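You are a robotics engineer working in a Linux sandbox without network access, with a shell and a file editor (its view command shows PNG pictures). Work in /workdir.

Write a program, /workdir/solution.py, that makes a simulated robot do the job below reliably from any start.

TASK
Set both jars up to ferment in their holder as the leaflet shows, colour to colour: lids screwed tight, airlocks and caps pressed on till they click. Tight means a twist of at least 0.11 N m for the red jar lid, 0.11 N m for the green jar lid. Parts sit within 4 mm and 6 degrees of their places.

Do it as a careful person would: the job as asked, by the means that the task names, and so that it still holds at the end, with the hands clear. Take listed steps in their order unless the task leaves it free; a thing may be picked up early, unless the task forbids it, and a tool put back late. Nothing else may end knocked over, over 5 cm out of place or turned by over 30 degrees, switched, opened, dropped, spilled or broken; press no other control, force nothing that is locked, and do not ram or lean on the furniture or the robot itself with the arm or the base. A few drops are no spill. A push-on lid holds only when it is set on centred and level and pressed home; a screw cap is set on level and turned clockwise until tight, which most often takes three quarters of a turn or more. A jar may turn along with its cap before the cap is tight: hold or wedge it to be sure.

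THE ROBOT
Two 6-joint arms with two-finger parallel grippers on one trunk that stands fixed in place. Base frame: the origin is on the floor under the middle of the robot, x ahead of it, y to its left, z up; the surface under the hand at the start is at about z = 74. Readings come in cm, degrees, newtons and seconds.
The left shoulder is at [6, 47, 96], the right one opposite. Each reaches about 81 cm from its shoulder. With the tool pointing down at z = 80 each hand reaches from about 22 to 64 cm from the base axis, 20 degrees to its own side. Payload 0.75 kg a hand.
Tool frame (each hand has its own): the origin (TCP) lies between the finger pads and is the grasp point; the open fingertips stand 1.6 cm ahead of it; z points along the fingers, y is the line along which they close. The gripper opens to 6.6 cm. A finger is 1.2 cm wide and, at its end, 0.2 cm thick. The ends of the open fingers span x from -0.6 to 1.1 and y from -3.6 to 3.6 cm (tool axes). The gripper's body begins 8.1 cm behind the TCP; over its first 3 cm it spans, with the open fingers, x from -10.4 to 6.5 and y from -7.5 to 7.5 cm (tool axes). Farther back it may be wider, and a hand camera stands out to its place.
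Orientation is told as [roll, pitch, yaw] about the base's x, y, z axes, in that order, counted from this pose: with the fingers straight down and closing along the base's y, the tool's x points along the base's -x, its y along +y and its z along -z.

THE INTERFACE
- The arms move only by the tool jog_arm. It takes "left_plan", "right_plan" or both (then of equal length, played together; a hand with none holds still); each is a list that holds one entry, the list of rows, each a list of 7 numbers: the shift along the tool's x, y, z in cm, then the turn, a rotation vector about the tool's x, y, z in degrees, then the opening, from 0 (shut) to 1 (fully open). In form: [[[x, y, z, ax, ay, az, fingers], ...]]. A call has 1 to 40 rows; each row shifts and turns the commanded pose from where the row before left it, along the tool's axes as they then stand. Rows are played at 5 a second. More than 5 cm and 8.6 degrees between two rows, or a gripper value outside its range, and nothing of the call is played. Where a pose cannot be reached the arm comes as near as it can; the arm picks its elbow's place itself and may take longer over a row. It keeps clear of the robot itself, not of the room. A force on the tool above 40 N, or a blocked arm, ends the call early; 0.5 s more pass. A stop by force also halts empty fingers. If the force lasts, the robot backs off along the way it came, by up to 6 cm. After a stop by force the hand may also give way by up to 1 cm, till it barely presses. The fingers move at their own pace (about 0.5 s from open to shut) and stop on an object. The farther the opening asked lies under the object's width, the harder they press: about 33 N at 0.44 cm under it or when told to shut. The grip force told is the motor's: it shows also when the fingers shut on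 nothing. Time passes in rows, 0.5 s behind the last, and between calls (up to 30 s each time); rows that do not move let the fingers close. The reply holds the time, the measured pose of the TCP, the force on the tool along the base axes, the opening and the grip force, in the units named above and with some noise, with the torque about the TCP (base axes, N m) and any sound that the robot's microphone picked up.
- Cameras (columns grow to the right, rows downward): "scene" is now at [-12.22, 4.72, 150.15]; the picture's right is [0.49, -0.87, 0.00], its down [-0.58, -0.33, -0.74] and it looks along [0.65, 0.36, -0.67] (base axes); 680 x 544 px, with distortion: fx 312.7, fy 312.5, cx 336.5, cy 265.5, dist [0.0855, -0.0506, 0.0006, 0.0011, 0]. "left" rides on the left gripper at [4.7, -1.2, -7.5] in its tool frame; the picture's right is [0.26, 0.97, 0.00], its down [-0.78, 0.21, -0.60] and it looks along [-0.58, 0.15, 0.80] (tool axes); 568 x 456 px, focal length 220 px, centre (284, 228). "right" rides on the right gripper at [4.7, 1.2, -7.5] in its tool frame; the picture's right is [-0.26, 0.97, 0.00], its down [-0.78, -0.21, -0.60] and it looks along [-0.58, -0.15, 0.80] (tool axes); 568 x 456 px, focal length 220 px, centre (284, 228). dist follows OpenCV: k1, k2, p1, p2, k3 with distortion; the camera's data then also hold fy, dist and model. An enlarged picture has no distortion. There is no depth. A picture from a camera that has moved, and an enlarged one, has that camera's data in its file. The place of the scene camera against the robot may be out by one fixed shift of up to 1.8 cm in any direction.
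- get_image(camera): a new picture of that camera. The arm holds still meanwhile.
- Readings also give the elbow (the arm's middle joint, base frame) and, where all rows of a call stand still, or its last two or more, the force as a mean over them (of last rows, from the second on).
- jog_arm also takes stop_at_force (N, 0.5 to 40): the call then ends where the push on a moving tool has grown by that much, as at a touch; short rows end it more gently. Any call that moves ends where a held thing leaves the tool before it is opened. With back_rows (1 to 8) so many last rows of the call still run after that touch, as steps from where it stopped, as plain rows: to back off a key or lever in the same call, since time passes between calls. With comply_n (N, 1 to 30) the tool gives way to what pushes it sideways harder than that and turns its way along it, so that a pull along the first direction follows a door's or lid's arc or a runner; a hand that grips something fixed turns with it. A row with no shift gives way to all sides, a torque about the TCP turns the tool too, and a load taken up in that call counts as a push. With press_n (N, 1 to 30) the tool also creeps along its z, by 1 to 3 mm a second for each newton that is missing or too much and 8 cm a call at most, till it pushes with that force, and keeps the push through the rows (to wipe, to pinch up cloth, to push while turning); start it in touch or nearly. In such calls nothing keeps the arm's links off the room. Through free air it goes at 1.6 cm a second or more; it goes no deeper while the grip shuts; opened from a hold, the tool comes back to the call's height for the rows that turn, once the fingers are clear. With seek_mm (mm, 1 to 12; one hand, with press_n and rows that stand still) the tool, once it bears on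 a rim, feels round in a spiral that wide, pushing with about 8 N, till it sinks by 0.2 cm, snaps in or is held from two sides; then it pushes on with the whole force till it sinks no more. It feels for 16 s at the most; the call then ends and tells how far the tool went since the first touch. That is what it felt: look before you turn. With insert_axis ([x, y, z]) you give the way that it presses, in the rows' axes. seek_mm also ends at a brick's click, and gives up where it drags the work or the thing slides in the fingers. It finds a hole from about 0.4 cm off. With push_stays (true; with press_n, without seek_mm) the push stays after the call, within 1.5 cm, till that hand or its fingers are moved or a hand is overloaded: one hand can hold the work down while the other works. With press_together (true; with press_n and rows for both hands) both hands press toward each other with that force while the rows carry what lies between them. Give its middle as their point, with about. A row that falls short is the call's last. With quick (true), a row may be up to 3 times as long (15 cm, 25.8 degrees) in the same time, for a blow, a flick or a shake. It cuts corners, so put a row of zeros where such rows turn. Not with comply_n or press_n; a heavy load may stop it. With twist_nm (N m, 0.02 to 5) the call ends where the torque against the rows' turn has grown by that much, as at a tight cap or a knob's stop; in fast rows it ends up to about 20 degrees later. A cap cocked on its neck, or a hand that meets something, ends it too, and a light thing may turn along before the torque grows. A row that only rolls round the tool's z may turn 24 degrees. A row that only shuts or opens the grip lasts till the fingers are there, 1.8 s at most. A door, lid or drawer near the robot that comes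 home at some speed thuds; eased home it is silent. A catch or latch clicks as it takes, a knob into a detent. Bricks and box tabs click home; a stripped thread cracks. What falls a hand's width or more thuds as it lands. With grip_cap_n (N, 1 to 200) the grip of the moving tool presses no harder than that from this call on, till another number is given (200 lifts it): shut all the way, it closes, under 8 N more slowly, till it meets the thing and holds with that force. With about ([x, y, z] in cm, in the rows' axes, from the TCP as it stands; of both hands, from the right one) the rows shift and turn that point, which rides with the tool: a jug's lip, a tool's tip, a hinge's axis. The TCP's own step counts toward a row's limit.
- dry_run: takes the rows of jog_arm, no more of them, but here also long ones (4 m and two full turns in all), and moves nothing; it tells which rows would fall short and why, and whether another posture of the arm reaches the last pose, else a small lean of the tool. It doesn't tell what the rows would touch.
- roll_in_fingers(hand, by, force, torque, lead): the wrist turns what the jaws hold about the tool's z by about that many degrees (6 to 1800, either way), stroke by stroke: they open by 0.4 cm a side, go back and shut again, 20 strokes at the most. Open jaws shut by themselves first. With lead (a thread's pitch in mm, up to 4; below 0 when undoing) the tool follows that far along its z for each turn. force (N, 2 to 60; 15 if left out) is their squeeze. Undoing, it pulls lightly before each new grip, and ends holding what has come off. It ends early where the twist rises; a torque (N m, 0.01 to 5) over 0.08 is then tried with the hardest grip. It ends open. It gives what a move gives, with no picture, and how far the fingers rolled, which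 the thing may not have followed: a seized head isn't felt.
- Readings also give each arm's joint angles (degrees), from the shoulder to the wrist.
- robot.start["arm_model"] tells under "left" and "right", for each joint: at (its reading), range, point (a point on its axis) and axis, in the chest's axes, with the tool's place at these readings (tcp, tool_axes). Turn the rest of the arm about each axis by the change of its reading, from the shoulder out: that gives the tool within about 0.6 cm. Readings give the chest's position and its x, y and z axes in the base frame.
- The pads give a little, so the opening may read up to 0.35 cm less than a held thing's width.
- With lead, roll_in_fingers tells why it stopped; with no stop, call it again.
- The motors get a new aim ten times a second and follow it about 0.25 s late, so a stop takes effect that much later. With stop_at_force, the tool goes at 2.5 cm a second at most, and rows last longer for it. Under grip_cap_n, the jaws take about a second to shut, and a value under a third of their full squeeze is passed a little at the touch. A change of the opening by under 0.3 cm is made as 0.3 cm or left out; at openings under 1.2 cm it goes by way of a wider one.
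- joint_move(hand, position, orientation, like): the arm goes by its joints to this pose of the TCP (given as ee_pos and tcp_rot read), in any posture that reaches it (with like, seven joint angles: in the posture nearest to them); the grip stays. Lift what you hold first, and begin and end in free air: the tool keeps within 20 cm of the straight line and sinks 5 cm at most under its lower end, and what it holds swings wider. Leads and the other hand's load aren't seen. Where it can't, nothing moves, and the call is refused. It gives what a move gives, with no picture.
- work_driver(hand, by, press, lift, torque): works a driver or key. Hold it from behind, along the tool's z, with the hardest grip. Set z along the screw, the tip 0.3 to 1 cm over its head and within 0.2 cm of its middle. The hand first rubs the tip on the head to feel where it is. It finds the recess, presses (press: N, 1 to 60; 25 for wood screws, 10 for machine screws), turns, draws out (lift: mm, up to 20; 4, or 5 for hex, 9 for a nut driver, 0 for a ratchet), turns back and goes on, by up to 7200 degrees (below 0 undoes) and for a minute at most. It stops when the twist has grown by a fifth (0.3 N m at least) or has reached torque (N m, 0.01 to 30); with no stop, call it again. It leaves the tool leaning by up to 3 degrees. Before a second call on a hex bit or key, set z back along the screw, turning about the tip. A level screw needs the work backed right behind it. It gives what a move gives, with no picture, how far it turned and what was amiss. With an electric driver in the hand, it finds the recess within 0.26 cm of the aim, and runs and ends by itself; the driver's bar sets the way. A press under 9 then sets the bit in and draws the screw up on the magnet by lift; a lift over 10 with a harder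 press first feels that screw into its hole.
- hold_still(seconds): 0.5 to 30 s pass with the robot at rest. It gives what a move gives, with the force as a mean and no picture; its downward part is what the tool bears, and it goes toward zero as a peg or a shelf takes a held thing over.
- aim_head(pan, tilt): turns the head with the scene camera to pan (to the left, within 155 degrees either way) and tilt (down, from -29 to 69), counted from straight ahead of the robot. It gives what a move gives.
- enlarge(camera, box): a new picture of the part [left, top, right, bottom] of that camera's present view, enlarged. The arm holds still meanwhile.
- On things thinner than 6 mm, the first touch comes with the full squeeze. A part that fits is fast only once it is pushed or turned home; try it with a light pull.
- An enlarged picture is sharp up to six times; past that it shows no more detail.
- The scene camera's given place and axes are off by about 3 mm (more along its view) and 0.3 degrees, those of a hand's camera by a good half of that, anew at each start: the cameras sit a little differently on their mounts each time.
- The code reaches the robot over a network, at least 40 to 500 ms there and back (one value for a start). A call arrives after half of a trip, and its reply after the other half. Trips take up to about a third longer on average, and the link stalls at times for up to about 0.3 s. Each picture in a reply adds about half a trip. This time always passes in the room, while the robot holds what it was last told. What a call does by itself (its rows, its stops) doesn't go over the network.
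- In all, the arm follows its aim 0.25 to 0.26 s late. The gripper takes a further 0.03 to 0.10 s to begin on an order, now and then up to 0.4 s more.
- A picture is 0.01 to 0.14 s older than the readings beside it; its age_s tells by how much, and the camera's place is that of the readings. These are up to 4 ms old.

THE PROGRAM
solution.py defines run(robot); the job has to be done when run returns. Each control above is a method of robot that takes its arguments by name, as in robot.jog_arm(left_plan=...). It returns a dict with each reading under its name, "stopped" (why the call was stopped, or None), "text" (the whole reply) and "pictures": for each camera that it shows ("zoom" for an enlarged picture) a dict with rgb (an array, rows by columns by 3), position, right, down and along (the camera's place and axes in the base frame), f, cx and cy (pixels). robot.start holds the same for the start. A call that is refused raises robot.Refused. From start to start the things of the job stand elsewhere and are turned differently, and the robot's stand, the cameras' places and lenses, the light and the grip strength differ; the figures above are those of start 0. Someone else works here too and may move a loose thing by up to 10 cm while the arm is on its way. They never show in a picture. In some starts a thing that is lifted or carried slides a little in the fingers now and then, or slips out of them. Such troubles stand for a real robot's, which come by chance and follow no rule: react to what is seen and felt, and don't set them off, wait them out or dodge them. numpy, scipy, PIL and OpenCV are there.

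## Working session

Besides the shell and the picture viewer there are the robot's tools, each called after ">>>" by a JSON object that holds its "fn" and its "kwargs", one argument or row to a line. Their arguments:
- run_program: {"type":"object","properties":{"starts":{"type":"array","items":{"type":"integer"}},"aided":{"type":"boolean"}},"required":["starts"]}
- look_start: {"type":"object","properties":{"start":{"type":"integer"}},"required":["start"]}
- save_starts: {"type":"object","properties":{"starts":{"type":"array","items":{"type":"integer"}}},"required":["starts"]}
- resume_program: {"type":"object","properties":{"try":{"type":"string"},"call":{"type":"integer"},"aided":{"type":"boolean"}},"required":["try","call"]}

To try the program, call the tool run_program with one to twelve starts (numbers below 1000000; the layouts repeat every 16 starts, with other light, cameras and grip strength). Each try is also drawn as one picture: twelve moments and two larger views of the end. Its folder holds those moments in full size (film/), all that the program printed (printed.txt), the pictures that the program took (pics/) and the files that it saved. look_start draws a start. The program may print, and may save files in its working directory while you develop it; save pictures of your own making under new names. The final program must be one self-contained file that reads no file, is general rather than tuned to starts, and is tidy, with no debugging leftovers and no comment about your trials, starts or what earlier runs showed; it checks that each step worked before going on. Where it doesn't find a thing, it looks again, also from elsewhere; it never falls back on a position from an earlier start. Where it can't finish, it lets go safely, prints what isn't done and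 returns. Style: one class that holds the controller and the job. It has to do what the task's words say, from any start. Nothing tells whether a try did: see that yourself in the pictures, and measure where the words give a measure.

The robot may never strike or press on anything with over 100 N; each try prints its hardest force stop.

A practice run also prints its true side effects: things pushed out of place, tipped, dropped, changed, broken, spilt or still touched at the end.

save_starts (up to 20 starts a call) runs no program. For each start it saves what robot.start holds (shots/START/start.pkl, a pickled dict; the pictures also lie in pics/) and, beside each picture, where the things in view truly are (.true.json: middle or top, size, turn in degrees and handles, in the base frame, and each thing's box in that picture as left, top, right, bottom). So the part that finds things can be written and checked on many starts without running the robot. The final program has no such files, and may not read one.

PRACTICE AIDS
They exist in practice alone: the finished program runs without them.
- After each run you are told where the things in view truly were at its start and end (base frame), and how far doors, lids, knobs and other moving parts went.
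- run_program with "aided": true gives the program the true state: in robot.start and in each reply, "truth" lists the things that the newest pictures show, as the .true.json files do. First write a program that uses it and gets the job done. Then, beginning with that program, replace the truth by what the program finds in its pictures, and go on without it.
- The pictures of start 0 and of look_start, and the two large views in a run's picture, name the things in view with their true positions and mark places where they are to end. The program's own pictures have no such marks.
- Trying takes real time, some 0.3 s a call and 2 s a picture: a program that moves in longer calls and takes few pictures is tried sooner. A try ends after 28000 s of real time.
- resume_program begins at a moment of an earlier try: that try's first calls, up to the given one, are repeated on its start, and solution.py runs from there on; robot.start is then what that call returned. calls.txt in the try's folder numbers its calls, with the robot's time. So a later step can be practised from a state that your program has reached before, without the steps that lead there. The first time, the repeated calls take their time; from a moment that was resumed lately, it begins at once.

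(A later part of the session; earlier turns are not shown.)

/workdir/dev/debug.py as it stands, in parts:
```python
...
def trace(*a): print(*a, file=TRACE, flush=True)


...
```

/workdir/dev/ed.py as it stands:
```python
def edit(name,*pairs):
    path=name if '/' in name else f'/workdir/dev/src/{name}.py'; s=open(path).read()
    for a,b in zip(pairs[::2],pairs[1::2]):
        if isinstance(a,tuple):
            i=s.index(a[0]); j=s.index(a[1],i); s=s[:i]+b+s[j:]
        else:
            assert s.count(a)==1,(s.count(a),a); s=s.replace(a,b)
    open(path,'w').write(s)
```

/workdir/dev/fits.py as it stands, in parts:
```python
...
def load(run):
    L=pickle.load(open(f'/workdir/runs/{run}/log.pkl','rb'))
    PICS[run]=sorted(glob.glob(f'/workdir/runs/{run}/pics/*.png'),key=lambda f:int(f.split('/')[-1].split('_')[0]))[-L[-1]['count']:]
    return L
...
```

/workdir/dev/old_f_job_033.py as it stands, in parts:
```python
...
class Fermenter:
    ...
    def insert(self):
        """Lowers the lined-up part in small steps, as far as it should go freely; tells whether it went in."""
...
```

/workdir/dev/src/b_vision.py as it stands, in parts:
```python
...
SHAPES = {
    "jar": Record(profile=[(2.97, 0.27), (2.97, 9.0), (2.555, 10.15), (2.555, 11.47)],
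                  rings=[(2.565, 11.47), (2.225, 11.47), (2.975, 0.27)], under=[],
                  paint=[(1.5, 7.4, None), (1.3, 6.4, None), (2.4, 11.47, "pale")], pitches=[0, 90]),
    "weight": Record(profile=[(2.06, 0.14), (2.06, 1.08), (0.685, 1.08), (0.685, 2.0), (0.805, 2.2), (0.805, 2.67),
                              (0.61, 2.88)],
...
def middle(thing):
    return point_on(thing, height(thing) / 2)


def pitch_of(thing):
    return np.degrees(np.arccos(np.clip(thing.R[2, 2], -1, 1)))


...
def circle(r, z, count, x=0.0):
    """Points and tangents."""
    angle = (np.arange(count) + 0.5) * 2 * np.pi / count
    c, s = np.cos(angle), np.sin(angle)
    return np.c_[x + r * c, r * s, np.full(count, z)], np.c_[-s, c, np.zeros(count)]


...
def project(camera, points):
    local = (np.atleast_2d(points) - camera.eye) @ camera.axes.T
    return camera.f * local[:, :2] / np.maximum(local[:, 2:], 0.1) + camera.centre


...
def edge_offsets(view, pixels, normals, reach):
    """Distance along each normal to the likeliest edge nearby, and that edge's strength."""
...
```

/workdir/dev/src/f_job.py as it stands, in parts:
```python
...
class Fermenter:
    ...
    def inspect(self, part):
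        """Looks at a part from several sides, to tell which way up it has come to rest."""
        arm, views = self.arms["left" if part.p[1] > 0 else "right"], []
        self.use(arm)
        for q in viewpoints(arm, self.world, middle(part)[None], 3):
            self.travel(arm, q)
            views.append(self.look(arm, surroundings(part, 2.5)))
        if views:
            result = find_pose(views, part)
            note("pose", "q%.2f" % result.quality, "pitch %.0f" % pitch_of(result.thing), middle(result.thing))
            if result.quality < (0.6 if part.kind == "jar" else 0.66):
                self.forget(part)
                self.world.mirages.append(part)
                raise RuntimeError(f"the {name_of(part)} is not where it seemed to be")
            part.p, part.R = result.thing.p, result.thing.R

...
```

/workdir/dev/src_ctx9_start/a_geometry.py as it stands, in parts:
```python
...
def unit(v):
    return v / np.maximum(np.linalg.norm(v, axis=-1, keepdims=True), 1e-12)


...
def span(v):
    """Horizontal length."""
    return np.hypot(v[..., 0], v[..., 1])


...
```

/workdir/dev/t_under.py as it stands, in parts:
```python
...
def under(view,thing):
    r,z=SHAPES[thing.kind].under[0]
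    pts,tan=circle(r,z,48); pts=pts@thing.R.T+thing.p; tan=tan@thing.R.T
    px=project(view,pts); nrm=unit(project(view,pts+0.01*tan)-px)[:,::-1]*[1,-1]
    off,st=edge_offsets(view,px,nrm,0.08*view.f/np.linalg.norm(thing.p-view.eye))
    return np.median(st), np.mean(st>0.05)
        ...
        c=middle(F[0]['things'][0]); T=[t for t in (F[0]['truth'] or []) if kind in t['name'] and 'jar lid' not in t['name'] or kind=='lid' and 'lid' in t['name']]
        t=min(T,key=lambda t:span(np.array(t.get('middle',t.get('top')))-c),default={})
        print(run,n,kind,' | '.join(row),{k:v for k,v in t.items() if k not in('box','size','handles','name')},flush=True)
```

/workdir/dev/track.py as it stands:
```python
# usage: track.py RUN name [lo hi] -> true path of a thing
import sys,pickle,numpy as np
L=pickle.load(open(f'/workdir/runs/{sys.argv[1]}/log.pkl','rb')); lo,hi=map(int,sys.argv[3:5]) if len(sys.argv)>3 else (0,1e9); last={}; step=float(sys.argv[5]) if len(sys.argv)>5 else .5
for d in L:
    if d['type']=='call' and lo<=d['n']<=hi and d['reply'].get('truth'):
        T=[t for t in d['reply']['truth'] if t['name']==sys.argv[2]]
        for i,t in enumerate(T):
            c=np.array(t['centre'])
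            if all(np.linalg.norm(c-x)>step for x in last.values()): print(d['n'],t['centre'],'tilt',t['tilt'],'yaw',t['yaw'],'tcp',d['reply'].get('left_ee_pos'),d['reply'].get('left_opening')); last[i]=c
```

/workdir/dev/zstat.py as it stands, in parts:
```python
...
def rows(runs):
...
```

```bash
cd /workdir/dev; python3 - <<'E'
from fits import *
L=load('042_start53'); d=[d for d in L if d['type']=='fit' and d['n']==852][0]; print(d['truth'])
E
```

```text
[{'name': 'jar holder', 'centre': [35.2, 17.2, 75.5], 'size': [21.0, 10.0, 3.0], 'yaw': -7.0, 'tilt': 0, 'foot_top_z': [74.0, 77.0]}, {'name': 'beet jar', 'centre': [29.7, 18.0, 80.5], 'size': [5.9, 5.9, 11.5], 'yaw': 13.0, 'tilt': 0, 'foot_top_z': [74.8, 86.3]}, {'name': 'glass weight', 'centre': [29.6, 18.0, 84.4], 'size': [4.1, 4.1, 2.9], 'yaw': -153.0, 'tilt': 0, 'foot_top_z': [83.0, 85.9]}, {'name': 'airlock float', 'centre': [40.6, 16.5, 90.8], 'size': [2.0, 2.0, 3.2], 'yaw': -92.0, 'tilt': 0, 'foot_top_z': [89.2, 92.4]}, {'name': 'bean jar', 'centre': [40.6, 16.6, 80.5], 'size': [5.9, 5.9, 11.5], 'yaw': -27.0, 'tilt': 0, 'foot_top_z': [74.8, 86.3]}, {'name': 'glass weight', 'centre': [40.5, 16.5, 84.4], 'size': [4.1, 4.1, 2.9], 'yaw': 161.0, 'tilt': 0, 'foot_top_z': [83.0, 85.9]}, {'name': 'airlock float', 'centre': [29.5, 18.0, 90.8], 'size': [2.0, 2.0, 3.2], 'yaw': -60.0, 'tilt': 0, 'foot_top_z': [89.2, 92.4]}, {'name': 'red jar lid', 'centre': [29.7, 18.0, 86.5], 'size': [5.9, 5.9, 2.9], 'yaw': -83.0, 'tilt': 0, 'foot_top_z': [85.0, 87.9]}, {'name': 'red airlock', 'centre': [29.7, 18.0, 89.8], 'size': [3.3, 3.3, 6.8], 'yaw': 97.0, 'tilt': 0, 'foot_top_z': [86.4, 93.2]}, {'name': 'red airlock cap', 'centre': [33.3, 0.0, 74.6], 'size': [4.0, 4.0, 1.3], 'yaw': -44.0, 'tilt': 0, 'foot_top_z': [74.0, 75.3]},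 {'name': 'green jar lid', 'centre': [40.6, 16.6, 86.5], 'size': [5.9, 5.9, 2.9], 'yaw': 139.0, 'tilt': 0, 'foot_top_z': [85.0, 87.9]}, {'name': 'green airlock', 'centre': [40.6, 16.6, 89.8], 'size': [3.3, 3.3, 6.8], 'yaw': 102.0, 'tilt': 0, 'foot_top_z': [86.4, 93.2]}, {'name': 'green airlock cap', 'centre': [48.2, 30.2, 74.9], 'size': [4.0, 4.0, 1.3], 'yaw': -109.0, 'tilt': 174, 'foot_top_z': [74.0, 75.8]}, {'name': 'leaflet', 'centre': [73.0, 12.7, 87.3], 'size': [42.0, 19.3, 26.5], 'yaw': -86.0, 'tilt': 0, 'foot_top_z': [74.0, 100.5]}, {'name': 'square slider', 'centre': [41.0, 56.5, 75.5], 'size': [4.0, 4.0, 3.1], 'yaw': -96.0, 'tilt': 0, 'foot_top_z': [74.0, 77.1]}, {'name': 'spinner lid', 'centre': [53.0, 60.0, 75.2], 'size': [11.2, 11.2, 2.5], 'yaw': -65.0, 'tilt': 0, 'foot_top_z': [74.0, 76.5]}]
```

```bash
cd /workdir/dev; sed -i "s/t.get('middle',t.get('top'))/t['centre']/; s/{k:v for k,v in t.items() if k not in('box','size','handles','name')}/'TRUE',t.get('tilt')/" t_under.py; python3 t_under.py $(cd ../runs; ls -d 041_* 042_*) 2>&1 | cut -c1-250
```

```text
041_start49 731 float 0.89/0.73 u0.00,0.00 | 0.94/0.66 u0.00,0.00 | 0.96/0.73 u0.00,0.00 TRUE 0
041_start49 802 float 0.50/0.51 u0.02,0.46 | 0.46/0.45 u0.01,0.12 | 0.50/0.50 u0.02,0.42 TRUE 88
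041_start49 835 float 0.87/0.76 u0.00,0.00 | 0.86/0.48 u0.01,0.15 | 0.94/0.67 u0.00,0.00 TRUE 0
041_start50 966 float 0.94/0.71 u0.01,0.00 | 0.96/0.65 u0.01,0.00 TRUE 0
041_start52 775 float 0.92/0.73 u0.01,0.00 | 0.94/0.67 u0.01,0.00 TRUE 0
041_start52 863 float 0.51/0.53 u0.02,0.44 | 0.52/0.56 u0.02,0.42 | 0.55/0.48 u0.01,0.10 TRUE 88
041_start52 897 float 0.91/0.72 u0.01,0.00 | 0.96/0.67 u0.01,0.00 | 0.94/0.68 u0.01,0.00 TRUE 0
042_start50 641 lid 0.38/0.81 u0.59,1.00 | 0.57/0.89 u0.59,1.00 | 0.51/0.84 u0.60,1.00 TRUE 180
042_start50 676 lid 0.76/0.49 u0.32,0.54 | 0.90/0.59 u0.30,0.54 | 0.86/0.61 u0.10,0.54 TRUE 0
042_start53 378 lid 0.39/0.81 u0.58,1.00 | 0.54/0.87 u0.49,1.00 | 0.44/0.87 u0.61,1.00 TRUE 180
042_start53 411 lid 0.78/0.49 u0.28,0.54 | 0.90/0.57 u0.01,0.44 | 0.93/0.55 u0.19,0.56 TRUE 0
042_start53 433 lid 0.73/0.46 u0.31,0.58 | 0.88/0.56 u0.03,0.48 | 0.92/0.57 u0.25,0.56 TRUE 0
042_start53 538 lid 0.37/0.84 u0.63,1.00 | 0.54/0.87 u0.51,1.00 | 0.47/0.85 u0.66,1.00 TRUE 180
042_start53 572 lid 0.72/0.51 u0.32,0.60 | 0.89/0.56 u0.21,0.54 | 0.87/0.52 u0.31,0.60 TRUE 0
042_start53 852 cap 0.89/0.80 u0.28,1.00 | 0.96/0.88 u0.33,1.00 | 0.93/0.80 u0.31,1.00 TRUE 174
042_start53 1116 cap 0.95/0.87 u0.30,1.00 | 0.96/0.88 u0.35,1.00 TRUE 180
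042_start53 1395 cap 0.95/0.88 u0.29,1.00 | 0.96/0.86 u0.36,1.00 TRUE 180
042_start53 1649 cap 0.95/0.88 u0.30,1.00 | 0.96/0.86 u0.37,1.00 TRUE 180
042_start53 1930 cap 0.80/0.61 u0.01,0.00 | 0.95/0.78 u0.01,0.00 | 0.97/0.78 u0.01,0.00 TRUE 0
042_start55 338 lid 0.35/0.80 u0.48,1.00 | 0.58/0.87 u0.41,1.00 | 0.47/0.84 u0.57,1.00 TRUE 180
042_start55 372 lid 0.70/0.45 u0.02,0.42 | 0.88/0.59 u0.03,0.44 | 0.81/0.48 u0.12,0.56 TRUE 0
042_start55 477 lid 0.35/0.79 u0.44,1.00 | 0.58/0.88 u0.39,1.00 | 0.47/0.84 u0.49,1.00 TRUE 180
042_start55 507 lid 0.68/0.42 u0.04,0.50 | 0.84/0.52 u0.02,0.40 | 0.84/0.50 u0.17,0.56 TRUE 0
```

```bash
cd /workdir/dev; python3 - <<'E'
import sys; sys.path.insert(0,'/workdir/dev')
from ed import edit
edit('c_survey','''def find_pose(views, part):''','''def underside(view, thing):
    """How much of the rim that only an upturned part shows is in the picture."""
    pixels = project(view, circle(*SHAPES[thing.kind].under[0], 48)[0] @ thing.R.T + thing.p)
    return np.mean(edge_offsets(view, pixels, unit(pixels - pixels.mean(0)), 3)[1] > 0.05)


def find_pose(views, part):''','''            quality = np.mean([result.quality for result in results]) + 0.03 * (pitch == 180)
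''','''            quality = np.mean([result.quality + (pitch == 180 and 0.2 * underside(view, result.thing))
                               for view, result in zip(views, results)])
''')
E
cat > t_insp.py <<'E'
from fits import *
for run in sys.argv[1:]:
    L=load(run); ns=sorted({d['n'] for d in L if d['type']=='fit' and d['tries']==[1500]})
    for n in ns:
        F=[d for d in L if d['type']=='fit' and d['n']==n and d['tries']==[1500]]
        kind=F[0]['things'][0].kind; nv=len({tuple(d['cam']['q']) for d in F})
        Q=np.array([d['quality'] for d in F]).reshape(-1,nv); k=Q.mean(1).argmax(); d=F[k*nv+Q[k].argmax()]; c=middle(d['out'][0])
        T=[t for t in F[0]['truth'] if t['name'].endswith(kind)]
        t=min(T,key=lambda t:span(np.array(t['centre'])-c),default=None)
        print(run,n,kind,Q[k],'mean %.2f'%Q[k].mean(),'pitch %.0f'%pitch_of(d['out'][0]),'TRUE',t and (t['tilt'],round(span(np.array(t['centre'])-c),1)))
E
python3 t_insp.py $(cd ../runs; ls -d 041_* 042_*) | awk '{print}' | sort -k3,3 -s
```

```text
042_start53 852 cap [0.89 0.96 0.93] mean 0.93 pitch 0 TRUE (174, np.float64(0.9))
042_start53 1116 cap [0.95 0.96] mean 0.96 pitch 0 TRUE (180, np.float64(0.9))
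042_start53 1395 cap [0.95 0.96] mean 0.95 pitch 0 TRUE (180, np.float64(0.9))
042_start53 1649 cap [0.95 0.96] mean 0.95 pitch 0 TRUE (180, np.float64(1.0))
042_start53 1930 cap [0.8  0.95 0.97] mean 0.91 pitch 0 TRUE (0, np.float64(1.0))
041_start49 731 float [0.89 0.94 0.96] mean 0.93 pitch 0 TRUE (0, np.float64(1.1))
041_start49 802 float [0.83 0.86 0.87] mean 0.86 pitch 90 TRUE (88, np.float64(1.0))
041_start49 835 float [0.87 0.86 0.94] mean 0.89 pitch 0 TRUE (0, np.float64(1.0))
041_start50 966 float [0.94 0.96] mean 0.95 pitch 0 TRUE (0, np.float64(1.2))
041_start52 775 float [0.92 0.94] mean 0.93 pitch 0 TRUE (0, np.float64(1.3))
041_start52 863 float [0.85 0.86 0.87] mean 0.86 pitch 90 TRUE (88, np.float64(1.3))
041_start52 897 float [0.91 0.96 0.94] mean 0.94 pitch 0 TRUE (0, np.float64(1.3))
041_start49 94 jar [0.74 0.8  0.72] mean 0.76 pitch 90 TRUE (90, np.float64(0.9))
041_start49 128 jar [0.84 0.8  0.82] mean 0.82 pitch 0 TRUE (0, np.float64(1.1))
041_start49 203 jar [0.82 0.73 0.7 ] mean 0.75 pitch 90 TRUE (90, np.float64(1.0))
041_start49 238 jar [0.86 0.78 0.8 ] mean 0.81 pitch 0 TRUE (0, np.float64(1.1))
041_start50 91 jar [0.79 0.82] mean 0.80 pitch 90 TRUE (90, np.float64(1.1))
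041_start50 125 jar [0.85 0.75 0.77] mean 0.79 pitch 0 TRUE (0, np.float64(1.1))
041_start50 199 jar [0.82 0.71 0.74] mean 0.76 pitch 90 TRUE (90, np.float64(1.2))
041_start50 233 jar [0.87 0.74 0.75] mean 0.79 pitch 0 TRUE (0, np.float64(1.2))
041_start52 92 jar [0.79 0.72 0.79] mean 0.77 pitch 90 TRUE (90, np.float64(1.4))
041_start52 126 jar [0.87 0.84 0.81] mean 0.84 pitch 0 TRUE (0, np.float64(1.4))
041_start52 202 jar [0.76 0.67 0.67] mean 0.70 pitch 90 TRUE (90, np.float64(1.4))
041_start52 236 jar [0.87 0.8  0.81] mean 0.83 pitch 0 TRUE (0, np.float64(1.4))
042_start50 641 lid [0.81 0.89 0.84] mean 0.85 pitch 180 TRUE (180, np.float64(1.2))
042_start50 676 lid [0.76 0.9  0.86] mean 0.84 pitch 0 TRUE (0, np.float64(1.2))
042_start53 378 lid [0.81 0.87 0.87] mean 0.85 pitch 180 TRUE (180, np.float64(1.0))
042_start53 411 lid [0.78 0.9  0.93] mean 0.87 pitch 0 TRUE (0, np.float64(1.0))
042_start53 433 lid [0.73 0.88 0.92] mean 0.85 pitch 0 TRUE (0, np.float64(1.0))
042_start53 538 lid [0.84 0.87 0.85] mean 0.85 pitch 180 TRUE (180, np.float64(1.0))
042_start53 572 lid [0.72 0.89 0.87] mean 0.83 pitch 0 TRUE (0, np.float64(1.0))
042_start55 338 lid [0.8  0.87 0.84] mean 0.83 pitch 180 TRUE (180, np.float64(1.6))
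042_start55 372 lid [0.7  0.88 0.81] mean 0.80 pitch 0 TRUE (0, np.float64(1.6))
042_start55 477 lid [0.79 0.88 0.84] mean 0.84 pitch 180 TRUE (180, np.float64(1.6))
042_start55 507 lid [0.68 0.84 0.84] mean 0.79 pitch 0 TRUE (0, np.float64(1.6))
041_start49 311 weight [0.95 0.96 0.94] mean 0.95 pitch 0 TRUE (0, np.float64(0.9))
041_start49 361 weight [0.9  0.94 0.93] mean 0.92 pitch 127 TRUE (126, np.float64(0.9))
041_start49 394 weight [0.9  0.96 0.96] mean 0.94 pitch 0 TRUE (0, np.float64(0.9))
041_start50 309 weight [0.85 0.94 0.92] mean 0.90 pitch 0 TRUE (0, np.float64(1.1))
041_start50 319 weight [0.92 0.94 0.92] mean 0.93 pitch 0 TRUE (0, np.float64(1.2))
041_start50 433 weight [0.52 0.48] mean 0.50 pitch 127 TRUE (0, np.float64(44.1))
041_start50 489 weight [0.47 0.54] mean 0.50 pitch 127 TRUE (0, np.float64(43.7))
041_start50 542 weight [0.11] mean 0.11 pitch 127 TRUE (0, np.float64(51.6))
041_start50 656 weight [0.04 0.07] mean 0.05 pitch 127 TRUE (0, np.float64(49.8))
041_start50 712 weight [0.45 0.51] mean 0.48 pitch 127 TRUE (0, np.float64(44.3))
041_start50 768 weight [0.54 0.49] mean 0.51 pitch 127 TRUE (0, np.float64(44.0))
041_start52 310 weight [0.91 0.96 0.97] mean 0.95 pitch 0 TRUE (0, np.float64(1.4))
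041_start52 319 weight [0.91 0.96 0.97] mean 0.95 pitch 0 TRUE (0, np.float64(1.3))
041_start52 397 weight [0.93 0.91 0.92] mean 0.92 pitch 127 TRUE (126, np.float64(1.4))
041_start52 432 weight [0.92 0.95 0.97] mean 0.95 pitch 0 TRUE (0, np.float64(1.4))
042_start50 178 weight [0.87 0.93 0.92] mean 0.91 pitch 0 TRUE (0, np.float64(1.1))
042_start50 232 weight [0.6  0.75 0.63] mean 0.66 pitch 127 TRUE (180, np.float64(1.5))
042_start50 278 weight [0.12 0.37] mean 0.24 pitch 90 TRUE (0, np.float64(47.7))
042_start50 383 weight [0.05 0.1 ] mean 0.07 pitch 127 TRUE (0, np.float64(48.4))
042_start50 439 weight [0.07 0.29] mean 0.18 pitch 90 TRUE (0, np.float64(52.3))
042_start50 543 weight [0.17 0.29] mean 0.23 pitch 90 TRUE (0, np.float64(47.1))
042_start50 599 weight [0.27 0.3 ] mean 0.29 pitch 90 TRUE (0, np.float64(52.8))
042_start53 185 weight [0.92 0.94 0.93] mean 0.93 pitch 0 TRUE (0, np.float64(1.0))
042_start53 194 weight [0.87 0.93 0.91] mean 0.90 pitch 0 TRUE (0, np.float64(1.0))
042_start53 269 weight [0.92 0.73 0.89] mean 0.85 pitch 127 TRUE (126, np.float64(1.0))
042_start53 302 weight [0.88 0.93 0.91] mean 0.91 pitch 0 TRUE (0, np.float64(1.1))
042_start55 177 weight [0.88 0.96 0.91] mean 0.92 pitch 0 TRUE (0, np.float64(1.6))
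042_start55 230 weight [0.91 0.86 0.85] mean 0.87 pitch 127 TRUE (126, np.float64(1.7))
042_start55 263 weight [0.94 0.94 0.92] mean 0.93 pitch 0 TRUE (0, np.float64(1.6))
```

```bash
cd /workdir/dev; python3 - <<'E'
import sys; sys.path.insert(0,'/workdir/dev')
from ed import edit
edit('f_job','''(0.6 if part.kind == "jar" else 0.66)''','''0.6''')
E
grep -n "\[67[6-9]\]\|\[6[89][0-9]\]\|\[7[01][0-9]\]" ../runs/042_start50/trace.txt | grep -v "fit lidx1 q0.[3-6]" | cut -c1-200 | tail -60; python3 track.py 042_start50 "green jar lid" 676 730 3
```

```text
752:   [676] fit lidx1 q0.76 shift [ 0.04  0.06 -0.05] turn [-0. -0. -0.]
753:   [676] fit lidx1 q0.90 shift [ 0.06  0.05 -0.04] turn [-0. -0.  0.]
754:   [676] fit lidx1 q0.86 shift [ 0.04  0.02 -0.08] turn [ 0. -0.  0.]
755:   [676] fit lidx1 q0.28 shift [ 0.8   0.35 -0.02] turn [ 0.  0. -5.]
794:   [676] pose q0.84 pitch 0 [36.96 19.67 75.41]
795:   [676] tilt 25 cost 2.7
796:[676] t1604 cpu239 pick lid 
797:   [680] fit lidx1 q0.92 shift [ 0.02 -0.07 -0.02] turn [-0. -0.  0.]
798:   [682] grasp error [-0.16  0.1   0.06] force [-5.1, 5.0, 5.7]
799:   [683] width 5.65
800:[685] t1627 cpu240 line_up
801:   [689] fit lidx1 q0.83 shift [ 0.03  0.04 -0.02] turn [-0.2  0.   0. ]
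802:   [689] fit lidx1 q0.83 shift [ 0.03  0.04 -0.02] turn [-0.3  0.   0. ]
803:   [689] fit jarx1 q0.62 shift [ 0.01 -0.13  0.01] turn [ 0.3 -0.2  0. ]
804:   [689] miss [ 0.17 -0.19 -2.56] radial 0.25 across 0.01 lean 0.5 steer 0.12 in -0.24 0.25
805:   [690]   creep [ 0.09 -0.19 -2.2 ] behind 0.00 [0.8, -2.5, 2.9]
806:   [691]   creep [ 0.07 -0.19 -1.77] behind 0.00 [-0.6, 0.4, 1.2]
807:   [692]   creep [ 0.05 -0.2  -1.34] behind 0.00 [-1.0, 0.1, 0.8]
808:   [693]   creep [ 0.01 -0.16 -1.12] behind 0.04 [-0.4, 0.9, 1.3]
809:   [694]   creep [ 0.02  0.01 -0.84] behind 0.02 [0.3, -0.4, 1.0]
810:   [695]   creep [ 0.    0.09 -0.58] behind 0.01 [1.5, -0.5, 2.4]
811:   [696]   creep [ 0.02  0.09 -0.53] behind 0.00 [-0.3, -0.2, 1.7]
812:   [697]   creep [ 0.04  0.05 -0.49] behind 0.00 [-0.1, -0.6, 1.1]
813:   [699] fit lidx1 q0.86 shift [ 0. -0. -0.] turn [-0.1 -0.1 -0. ]
814:   [699] fit lidx1 q0.86 shift [ 0. -0. -0.] turn [-0.1 -0.1 -0. ]
815:   [699] fit jarx1 q0.43 shift [ 0.02  0.04 -0.01] turn [ 0. -0.  0.]
816:   [699] close miss [ 0.05  0.05 -0.46] across 0.07
817:   [700]   sink [ 0.06  0.06 -0.4 ] behind 0.00 [-0.6, -0.4, 1.4]
818:   [701]   sink [ 0.01  0.01 -0.38] behind 0.00 [-2.6, 2.6, 0.7]
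819:   [702]   sink [ 0.01  0.01 -0.34] behind 0.09 [-0.3, 0.3, 1.4]
820:   [703]   sink [-0.04  0.05 -0.32] behind 0.19 [1.4, -1.8, 1.2]
821:   [704]   sink [-0.02  0.02 -0.14] behind 0.14 [1.8, -2.6, 2.4]
822:   [705]   sink [-0.09  0.06  0.07] behind 0.05 [1.9, -1.8, 3.5]
823:   [706]   sink [-0.12  0.07  0.15] behind 0.11 [3.0, -4.5, 6.7]
824:   [707]   sink [-0.13  0.06  0.3 ] behind 0.08 [4.4, -6.2, 8.1]
825:   [708]   sink [-0.08  0.04  0.42] behind 0.09 [5.6, -5.4, 7.8]
826:   [709]   sink [-0.11  0.03  0.5 ] behind 0.14 [4.9, -5.8, 6.9]
827:   [710]   sink [-0.15  0.02  0.55] behind 0.21 [4.9, -5.2, 8.7]
828:[710] t1656 cpu241 screw
829:   [711] turned 50 depth 0.56 [-0.26, -0.17, 0.09] [-8.1, 4.6, 5.1] 5.65
830:   [714] ['heard: thud, thud']
831:   [715] TROUBLE the green lid is not between the fingers
832:[715] t1667 cpu241 free_hands
676 [36.9, 18.5, 75.4] tilt 0 yaw 147.0 tcp None None
685 [48.5, 2.2, 92.2] tilt 1 yaw 87.0 tcp [47.68, 1.18, 92.95] 5.65
692 [48.3, 2.4, 89.1] tilt 1 yaw 87.0 tcp [47.47, 1.26, 89.88] 5.65
714 [160.7, -92.0, 4.1] tilt 56 yaw 41.0 tcp [47.55, 0.42, 88.13] 6.59
715 [214.2, -175.3, 3.0] tilt 90 yaw 114.0 tcp [47.63, 0.4, 88.15] 5.0
716 [245.7, -247.1, 3.0] tilt 90 yaw 114.0 tcp [47.65, 0.41, 88.17] 5.0
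717 [261.2, -280.4, 1.8] tilt 149 yaw -56.0 tcp [47.65, 0.35, 88.09] 6.59
```

```bash
cd /workdir/dev; cat track.py; python3 - <<'E'
from fits import *
L=load('042_start50')
for d in L:
    if d['type']=='call' and 697<=d['n']<=714 and d['reply'].get('truth'):
        T={t['name']:t for t in d['reply']['truth']}; r=d['reply']
        print(d['n'],d['name'],[(T[k]['centre'],T[k]['tilt']) for k in('green jar lid','bean jar') if k in T],r.get('left_ee_pos'),r.get('left_ft_force'),r.get('left_opening'))
E
cat verify.py | head -40
```

```text
# usage: track.py RUN name [lo hi] -> true path of a thing
import sys,pickle,numpy as np
L=pickle.load(open(f'/workdir/runs/{sys.argv[1]}/log.pkl','rb')); lo,hi=map(int,sys.argv[3:5]) if len(sys.argv)>3 else (0,1e9); last={}; step=float(sys.argv[5]) if len(sys.argv)>5 else .5
for d in L:
    if d['type']=='call' and lo<=d['n']<=hi and d['reply'].get('truth'):
        T=[t for t in d['reply']['truth'] if t['name']==sys.argv[2]]
        for i,t in enumerate(T):
            c=np.array(t['centre'])
            if all(np.linalg.norm(c-x)>step for x in last.values()): print(d['n'],t['centre'],'tilt',t['tilt'],'yaw',t['yaw'],'tcp',d['reply'].get('left_ee_pos'),d['reply'].get('left_opening')); last[i]=c
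697 jog_arm [([48.3, 2.1, 88.3], 1), ([48.3, 2.2, 80.5], 0)] [47.46, 1.0, 89.04] [-0.1, -0.6, 1.1] 5.65
698 hold_still [([48.3, 2.1, 88.3], 1), ([48.3, 2.2, 80.5], 0)] [47.45, 1.0, 89.01] [-0.3, 0.6, 0.7] 5.65
699 enlarge [([48.3, 2.1, 88.3], 1), ([48.3, 2.2, 80.5], 0)] None None None
700 jog_arm [([48.3, 2.1, 88.2], 1), ([48.3, 2.2, 80.5], 0)] [47.44, 0.99, 88.95] [-0.6, -0.4, 1.4] 5.65
701 jog_arm [([48.3, 2.2, 88.2], 1), ([48.3, 2.2, 80.5], 0)] [47.49, 1.04, 88.93] [-2.6, 2.6, 0.7] 5.65
702 jog_arm [([48.3, 2.2, 88.2], 1), ([48.3, 2.2, 80.5], 0)] [47.49, 1.04, 88.89] [-0.3, 0.3, 1.4] 5.65
703 jog_arm [([48.4, 2.1, 88.1], 1), ([48.3, 2.2, 80.5], 0)] [47.53, 1.0, 88.87] [1.4, -1.8, 1.2] 5.65
704 jog_arm [([48.4, 2.2, 87.9], 1), ([48.3, 2.2, 80.5], 0)] [47.5, 1.03, 88.69] [1.8, -2.6, 2.4] 5.65
705 jog_arm [([48.4, 2.1, 87.7], 1), ([48.3, 2.2, 80.5], 0)] [47.56, 0.98, 88.48] [1.9, -1.8, 3.5] 5.65
706 jog_arm [([48.4, 2.1, 87.7], 2), ([48.3, 2.2, 80.5], 0)] [47.57, 0.98, 88.41] [3.0, -4.5, 6.7] 5.65
707 jog_arm [([48.5, 2.1, 87.5], 5), ([48.3, 2.2, 80.6], 0)] [47.57, 0.99, 88.26] [4.4, -6.2, 8.1] 5.65
708 jog_arm [([48.5, 2.1, 87.4], 7), ([48.3, 2.2, 80.6], 0)] [47.52, 1.01, 88.14] [5.6, -5.4, 7.8] 5.65
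709 jog_arm [([48.5, 2.1, 87.4], 8), ([48.3, 2.2, 80.6], 0)] [47.54, 1.02, 88.06] [4.9, -5.8, 6.9] 5.65
710 jog_arm [([48.5, 2.1, 87.3], 8), ([48.3, 2.2, 80.6], 0)] [47.57, 1.02, 88.01] [4.9, -5.2, 8.7] 5.65
711 jog_arm [([48.4, 2.1, 87.3], 8), ([48.3, 2.3, 80.6], 0)] [47.96, 1.56, 87.34] [-8.1, 4.6, 5.1] 5.65
712 jog_arm [([48.4, 2.1, 87.3], 8), ([48.3, 2.3, 80.6], 0)] [47.96, 1.51, 87.38] [1.3, -0.1, -1.4] 5.65
713 jog_arm [([48.6, 3.4, 87.1], 25), ([48.3, 2.3, 80.5], 0)] [47.9, 1.61, 87.38] [-2.7, 2.5, -1.8] 6.59
714 jog_arm [([160.7, -92.0, 4.1], 56), ([48.2, 2.3, 80.5], 0)] [47.55, 0.42, 88.13] [-7.0, 8.5, -1.1] 6.59
# usage: verify.py RUN... -> (aided) last known true place of each part against its goal, snaps, slides, drops
import sys,pickle,re,numpy as np
GOAL={'jar':80.5,'weight':84.4,'lid':86.5,'airlock':89.8,'float':90.8,'cap':93.1}
for run in sys.argv[1:]:
    L=pickle.load(open(f'/workdir/runs/{run}/log.pkl','rb')); C=[d for d in L if d['type']=='call']; T=[d['reply']['truth'] for d in C if d['reply'].get('truth')]
    tr=open(f'/workdir/runs/{run}/trace.txt').read(); o=f"{run}: snaps {tr.count('snap')} thuds {tr.count('thud')} slid {tr.count('] slid')} lineups {tr.count('line_up')} fmax {max(np.linalg.norm(d['reply'].get(h+'_ft_force',[0])) for d in C for h in ('left','right')):.0f}"
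    if T:
        last={}
        for tt in T:
            for t in tt:
                if t['name'] not in('glass weight','airlock float'): last[t['name']]=t
        for col,jar in(('red','beet jar'),('green','bean jar')):
            j=np.array(last[jar]['centre'])
            for k,n in(('jar',jar),('weight','glass weight'),('lid',col+' jar lid'),('airlock',col+' airlock'),('float','airlock float'),('cap',col+' airlock cap')):
                c=[last[n]] if n in last else [t for tt in T for t in tt if t['name']==n and np.hypot(*(np.array(t['centre'])-j)[:2])<1.5]
                t=c[-1] if c else None
                if not t or np.hypot(*(np.array(t['centre'])-j)[:2])>.35 or abs(t['centre'][2]-GOAL[k])>.11 or t['tilt']>3: o+=f' BAD {col} {k} {t and (t["centre"],t["tilt"])}'
    print(o)
```

```bash
cd /workdir/dev; cat > t_sink.py <<'E'
# force against depth in each descent, and the true tilt of the part at its end
import sys,re,pickle,numpy as np
kind=sys.argv[1]; names={'lid':'%s jar lid','cap':'%s airlock cap','airlock':'%s airlock'}
for run in sys.argv[2:]:
    L=pickle.load(open(f'/workdir/runs/{run}/log.pkl','rb')); C={d['n']:d['reply'] for d in L if d['type']=='call'}
    cur=None; rows=[]
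    def flush(nxt):
        if rows and cur[0]==kind:
            n0=rows[0][0]; f0=next(C[n]['left_ft_force'][2] for n in range(n0-1,0,-1) if 'left_ft_force' in C[n])
            T={t['name']:t for t in C[rows[-1][0]].get('truth') or []}; t=T.get(names[kind]%cur[1],{})
            print(run[:3]+run[9:],rows[-1][0],'tilt',t.get('tilt'),'->',nxt,' '.join('%.2f:%.0f'%(d,f-f0) for n,d,f in rows if d>-.1))
        rows.clear()
    for l in open(f'/workdir/runs/{run}/trace.txt'):
        m=re.match(r' +\[(\d+)\] +sink \[(.*?)\] behind \S+ \[(.*?)\]',l)
        if m: rows.append((int(m[1]),float(m[2].split()[2]),float(m[3].split(',')[2]))); continue
        m=re.match(r'\[\d+\] t\d+ cpu\d+ (\w+) ?(\w*) ?(\w*)',l)
        if m:
            flush(m[1])
            if m[1]=='install': cur=(m[2],m[3])
E
python3 t_sink.py lid $(cd ../runs; ls -d 036_* 037_* 038_* 041_* 042_*)
```

```text
03610 268 tilt 0 -> screw 0.07:-0 0.12:0 0.25:1 0.40:1 0.56:2 0.72:2
03610 354 tilt 0 -> screw 0.05:-1 0.11:-1 0.29:-1 0.51:-1 0.71:0
03611 285 tilt 1 -> screw 0.10:0 0.15:0 0.39:1 0.56:-0 0.60:0
03611 350 tilt 0 -> line_up -0.05:2 -0.05:4 -0.04:5
03611 371 tilt 0 -> screw 0.11:-1 0.14:1 0.33:1 0.47:-0 0.68:2
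03612 308 tilt 2 -> line_up -0.02:0 0.01:1 0.08:0 0.11:4 0.13:5
03612 332 tilt 1 -> screw 0.01:-0 0.03:2 0.04:1 0.45:0 0.75:0
03612 404 tilt 1 -> screw 0.01:0 0.22:-0 0.37:0 0.54:0 0.62:-1
0367 263 tilt 0 -> screw 0.08:1 0.14:0 0.20:0 0.28:0 0.39:1 0.67:2
0367 340 tilt 0 -> screw 0.02:0 0.13:1 0.32:1 0.36:0 0.54:1 0.68:6
0368 274 tilt 1 -> screw -0.03:-0 0.05:-0 0.24:-2 0.31:1 0.43:-0 0.49:1 0.71:7
0368 344 tilt 0 -> screw -0.05:-0 0.18:-3 0.36:-1 0.43:-1 0.66:-0
0369 275 tilt 1 -> screw 0.02:-1 0.04:0 0.10:-1 0.42:-0 0.45:-1 0.69:0
0369 350 tilt 0 -> line_up 0.01:1 0.02:1 0.01:2 0.01:1 0.01:4
0369 376 tilt 1 -> line_up -0.07:1 0.01:3 0.06:6
0369 401 tilt 1 -> screw -0.06:-0 0.10:0 0.14:1 0.32:0 0.48:-0 0.67:2
03713 268 tilt 0 -> screw -0.09:0 0.09:0 0.28:-0 0.32:0 0.54:-1 0.59:-1 0.69:5
03713 340 tilt 1 -> screw 0.02:-1 0.10:-1 0.48:-1 0.60:-1
03714 285 tilt 1 -> screw 0.08:0 0.20:1 0.22:1 0.30:1 0.47:2 0.70:3
03714 356 tilt 0 -> screw 0.09:2 0.23:2 0.45:1 0.69:8
03715 316 tilt 1 -> screw -0.09:1 0.06:1 0.17:2 0.29:1 0.45:1 0.60:1
03715 392 tilt 0 -> screw -0.02:0 0.23:0 0.39:-0 0.42:1 0.58:1 0.72:4
03732 261 tilt 0 -> screw 0.05:1 0.14:1 0.26:1 0.42:1 0.67:3
03732 331 tilt 1 -> screw -0.06:0 0.11:1 0.25:0 0.35:1 0.53:1 0.66:5
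03733 261 tilt 1 -> screw -0.05:-1 0.08:-0 0.18:-0 0.22:0 0.59:-1
03733 352 tilt 0 -> line_up 0.01:-0 0.01:5 0.02:8
03733 376 tilt 0 -> line_up -0.04:0 -0.05:1 -0.01:1 0.03:8
03733 433 tilt 0 -> screw 0.01:1 0.02:1 0.03:3 0.30:1 0.44:1 0.70:4
03734 270 tilt 0 -> line_up -0.07:1 -0.04:-1 0.02:4 0.02:6
03734 294 tilt 1 -> screw -0.09:0 -0.02:1 -0.00:3 0.43:0 0.55:-0 0.60:0
03734 368 tilt 1 -> screw -0.03:0 0.21:-0 0.31:0 0.45:0 0.53:2 0.69:2
03735 279 tilt 0 -> screw 0.29:-1 0.41:0 0.56:-0 0.71:3
03735 356 tilt 1 -> screw -0.09:0 0.08:1 0.29:-0 0.42:1 0.47:2 0.62:2
03736 268 tilt 0 -> screw -0.02:-1 0.18:0 0.28:-0 0.55:-1 0.58:-0 0.61:-0
03736 335 tilt 1 -> screw -0.00:1 0.04:1 0.29:1 0.39:0 0.53:0 0.72:3
03737 265 tilt 0 -> screw 0.05:0 0.21:0 0.38:0 0.52:0 0.70:2
03737 334 tilt 0 -> screw -0.04:0 0.05:-1 0.23:0 0.28:-0 0.51:0 0.66:4
03738 264 tilt 0 -> screw -0.03:-1 -0.02:0 0.09:0 0.10:2 0.12:2 0.45:-0 0.50:0 0.79:5
03738 344 tilt 0 -> screw 0.03:-1 0.12:1 0.36:-1 0.59:-0 0.64:-1
03847 274 tilt 1 -> screw -0.08:1 0.13:-0 0.27:1 0.37:1 0.54:1 0.63:3
03847 355 tilt 1 -> screw -0.09:1 0.07:-0 0.19:1 0.28:1 0.38:1 0.64:3
03848 267 tilt 0 -> screw -0.07:1 0.15:1 0.35:0 0.40:1 0.55:1 0.70:4
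03848 355 tilt 1 -> screw -0.03:0 0.09:0 0.12:0 0.30:0 0.45:0 0.60:1
03849 520 tilt 0 -> screw -0.01:-0 0.18:0 0.34:0 0.55:0 0.65:1
03850 265 tilt 1 -> screw -0.02:-0 0.03:-1 0.05:1 0.08:3 0.09:2 0.65:2
03850 333 tilt 0 -> screw 0.05:0 0.23:0 0.39:-1 0.45:-0 0.63:-1
03851 263 tilt 0 -> screw -0.04:-1 0.02:-0 0.30:-1 0.53:-1 0.55:-1 0.56:-0 0.61:-0
03851 334 tilt 1 -> screw 0.02:-1 0.21:-1 0.50:0 0.59:-0 0.63:-1
03854 263 tilt 1 -> screw 0.18:0 0.28:-2 0.55:-1 0.57:0 0.65:0
03854 336 tilt 0 -> screw -0.01:1 0.19:1 0.29:-0 0.41:-1 0.53:0 0.70:4
04149 484 tilt 1 -> screw -0.08:1 -0.07:0 0.10:1 0.56:0 0.57:1 0.60:0
04149 558 tilt 0 -> screw 0.21:0 0.31:0 0.60:2
04150 813 tilt 1 -> screw 0.21:0 0.17:1 0.45:0 0.48:-0 0.55:1 0.67:2
04152 508 tilt 0 -> screw -0.02:1 0.14:1 0.35:2 0.55:1 0.63:1
04152 602 tilt 0 -> screw 0.03:1 0.18:1 0.43:1 0.53:0 0.68:3
04250 710 tilt 8 -> screw 0.07:3 0.15:6 0.30:7 0.42:7 0.50:6 0.55:8
04253 463 tilt 0 -> screw -0.09:0 0.00:-0 0.25:-0 0.37:-0 0.53:-0 0.71:1
04253 603 tilt 0 -> screw -0.07:-0 0.10:-0 0.24:-0 0.37:-0 0.57:0 0.69:4
04255 407 tilt 0 -> screw 0.10:1 0.19:1 0.34:2 0.42:2 0.59:1 0.70:5
04255 537 tilt 0 -> screw 0.01:0 0.05:-0 0.23:1 0.39:1 0.46:0 0.66:4
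```

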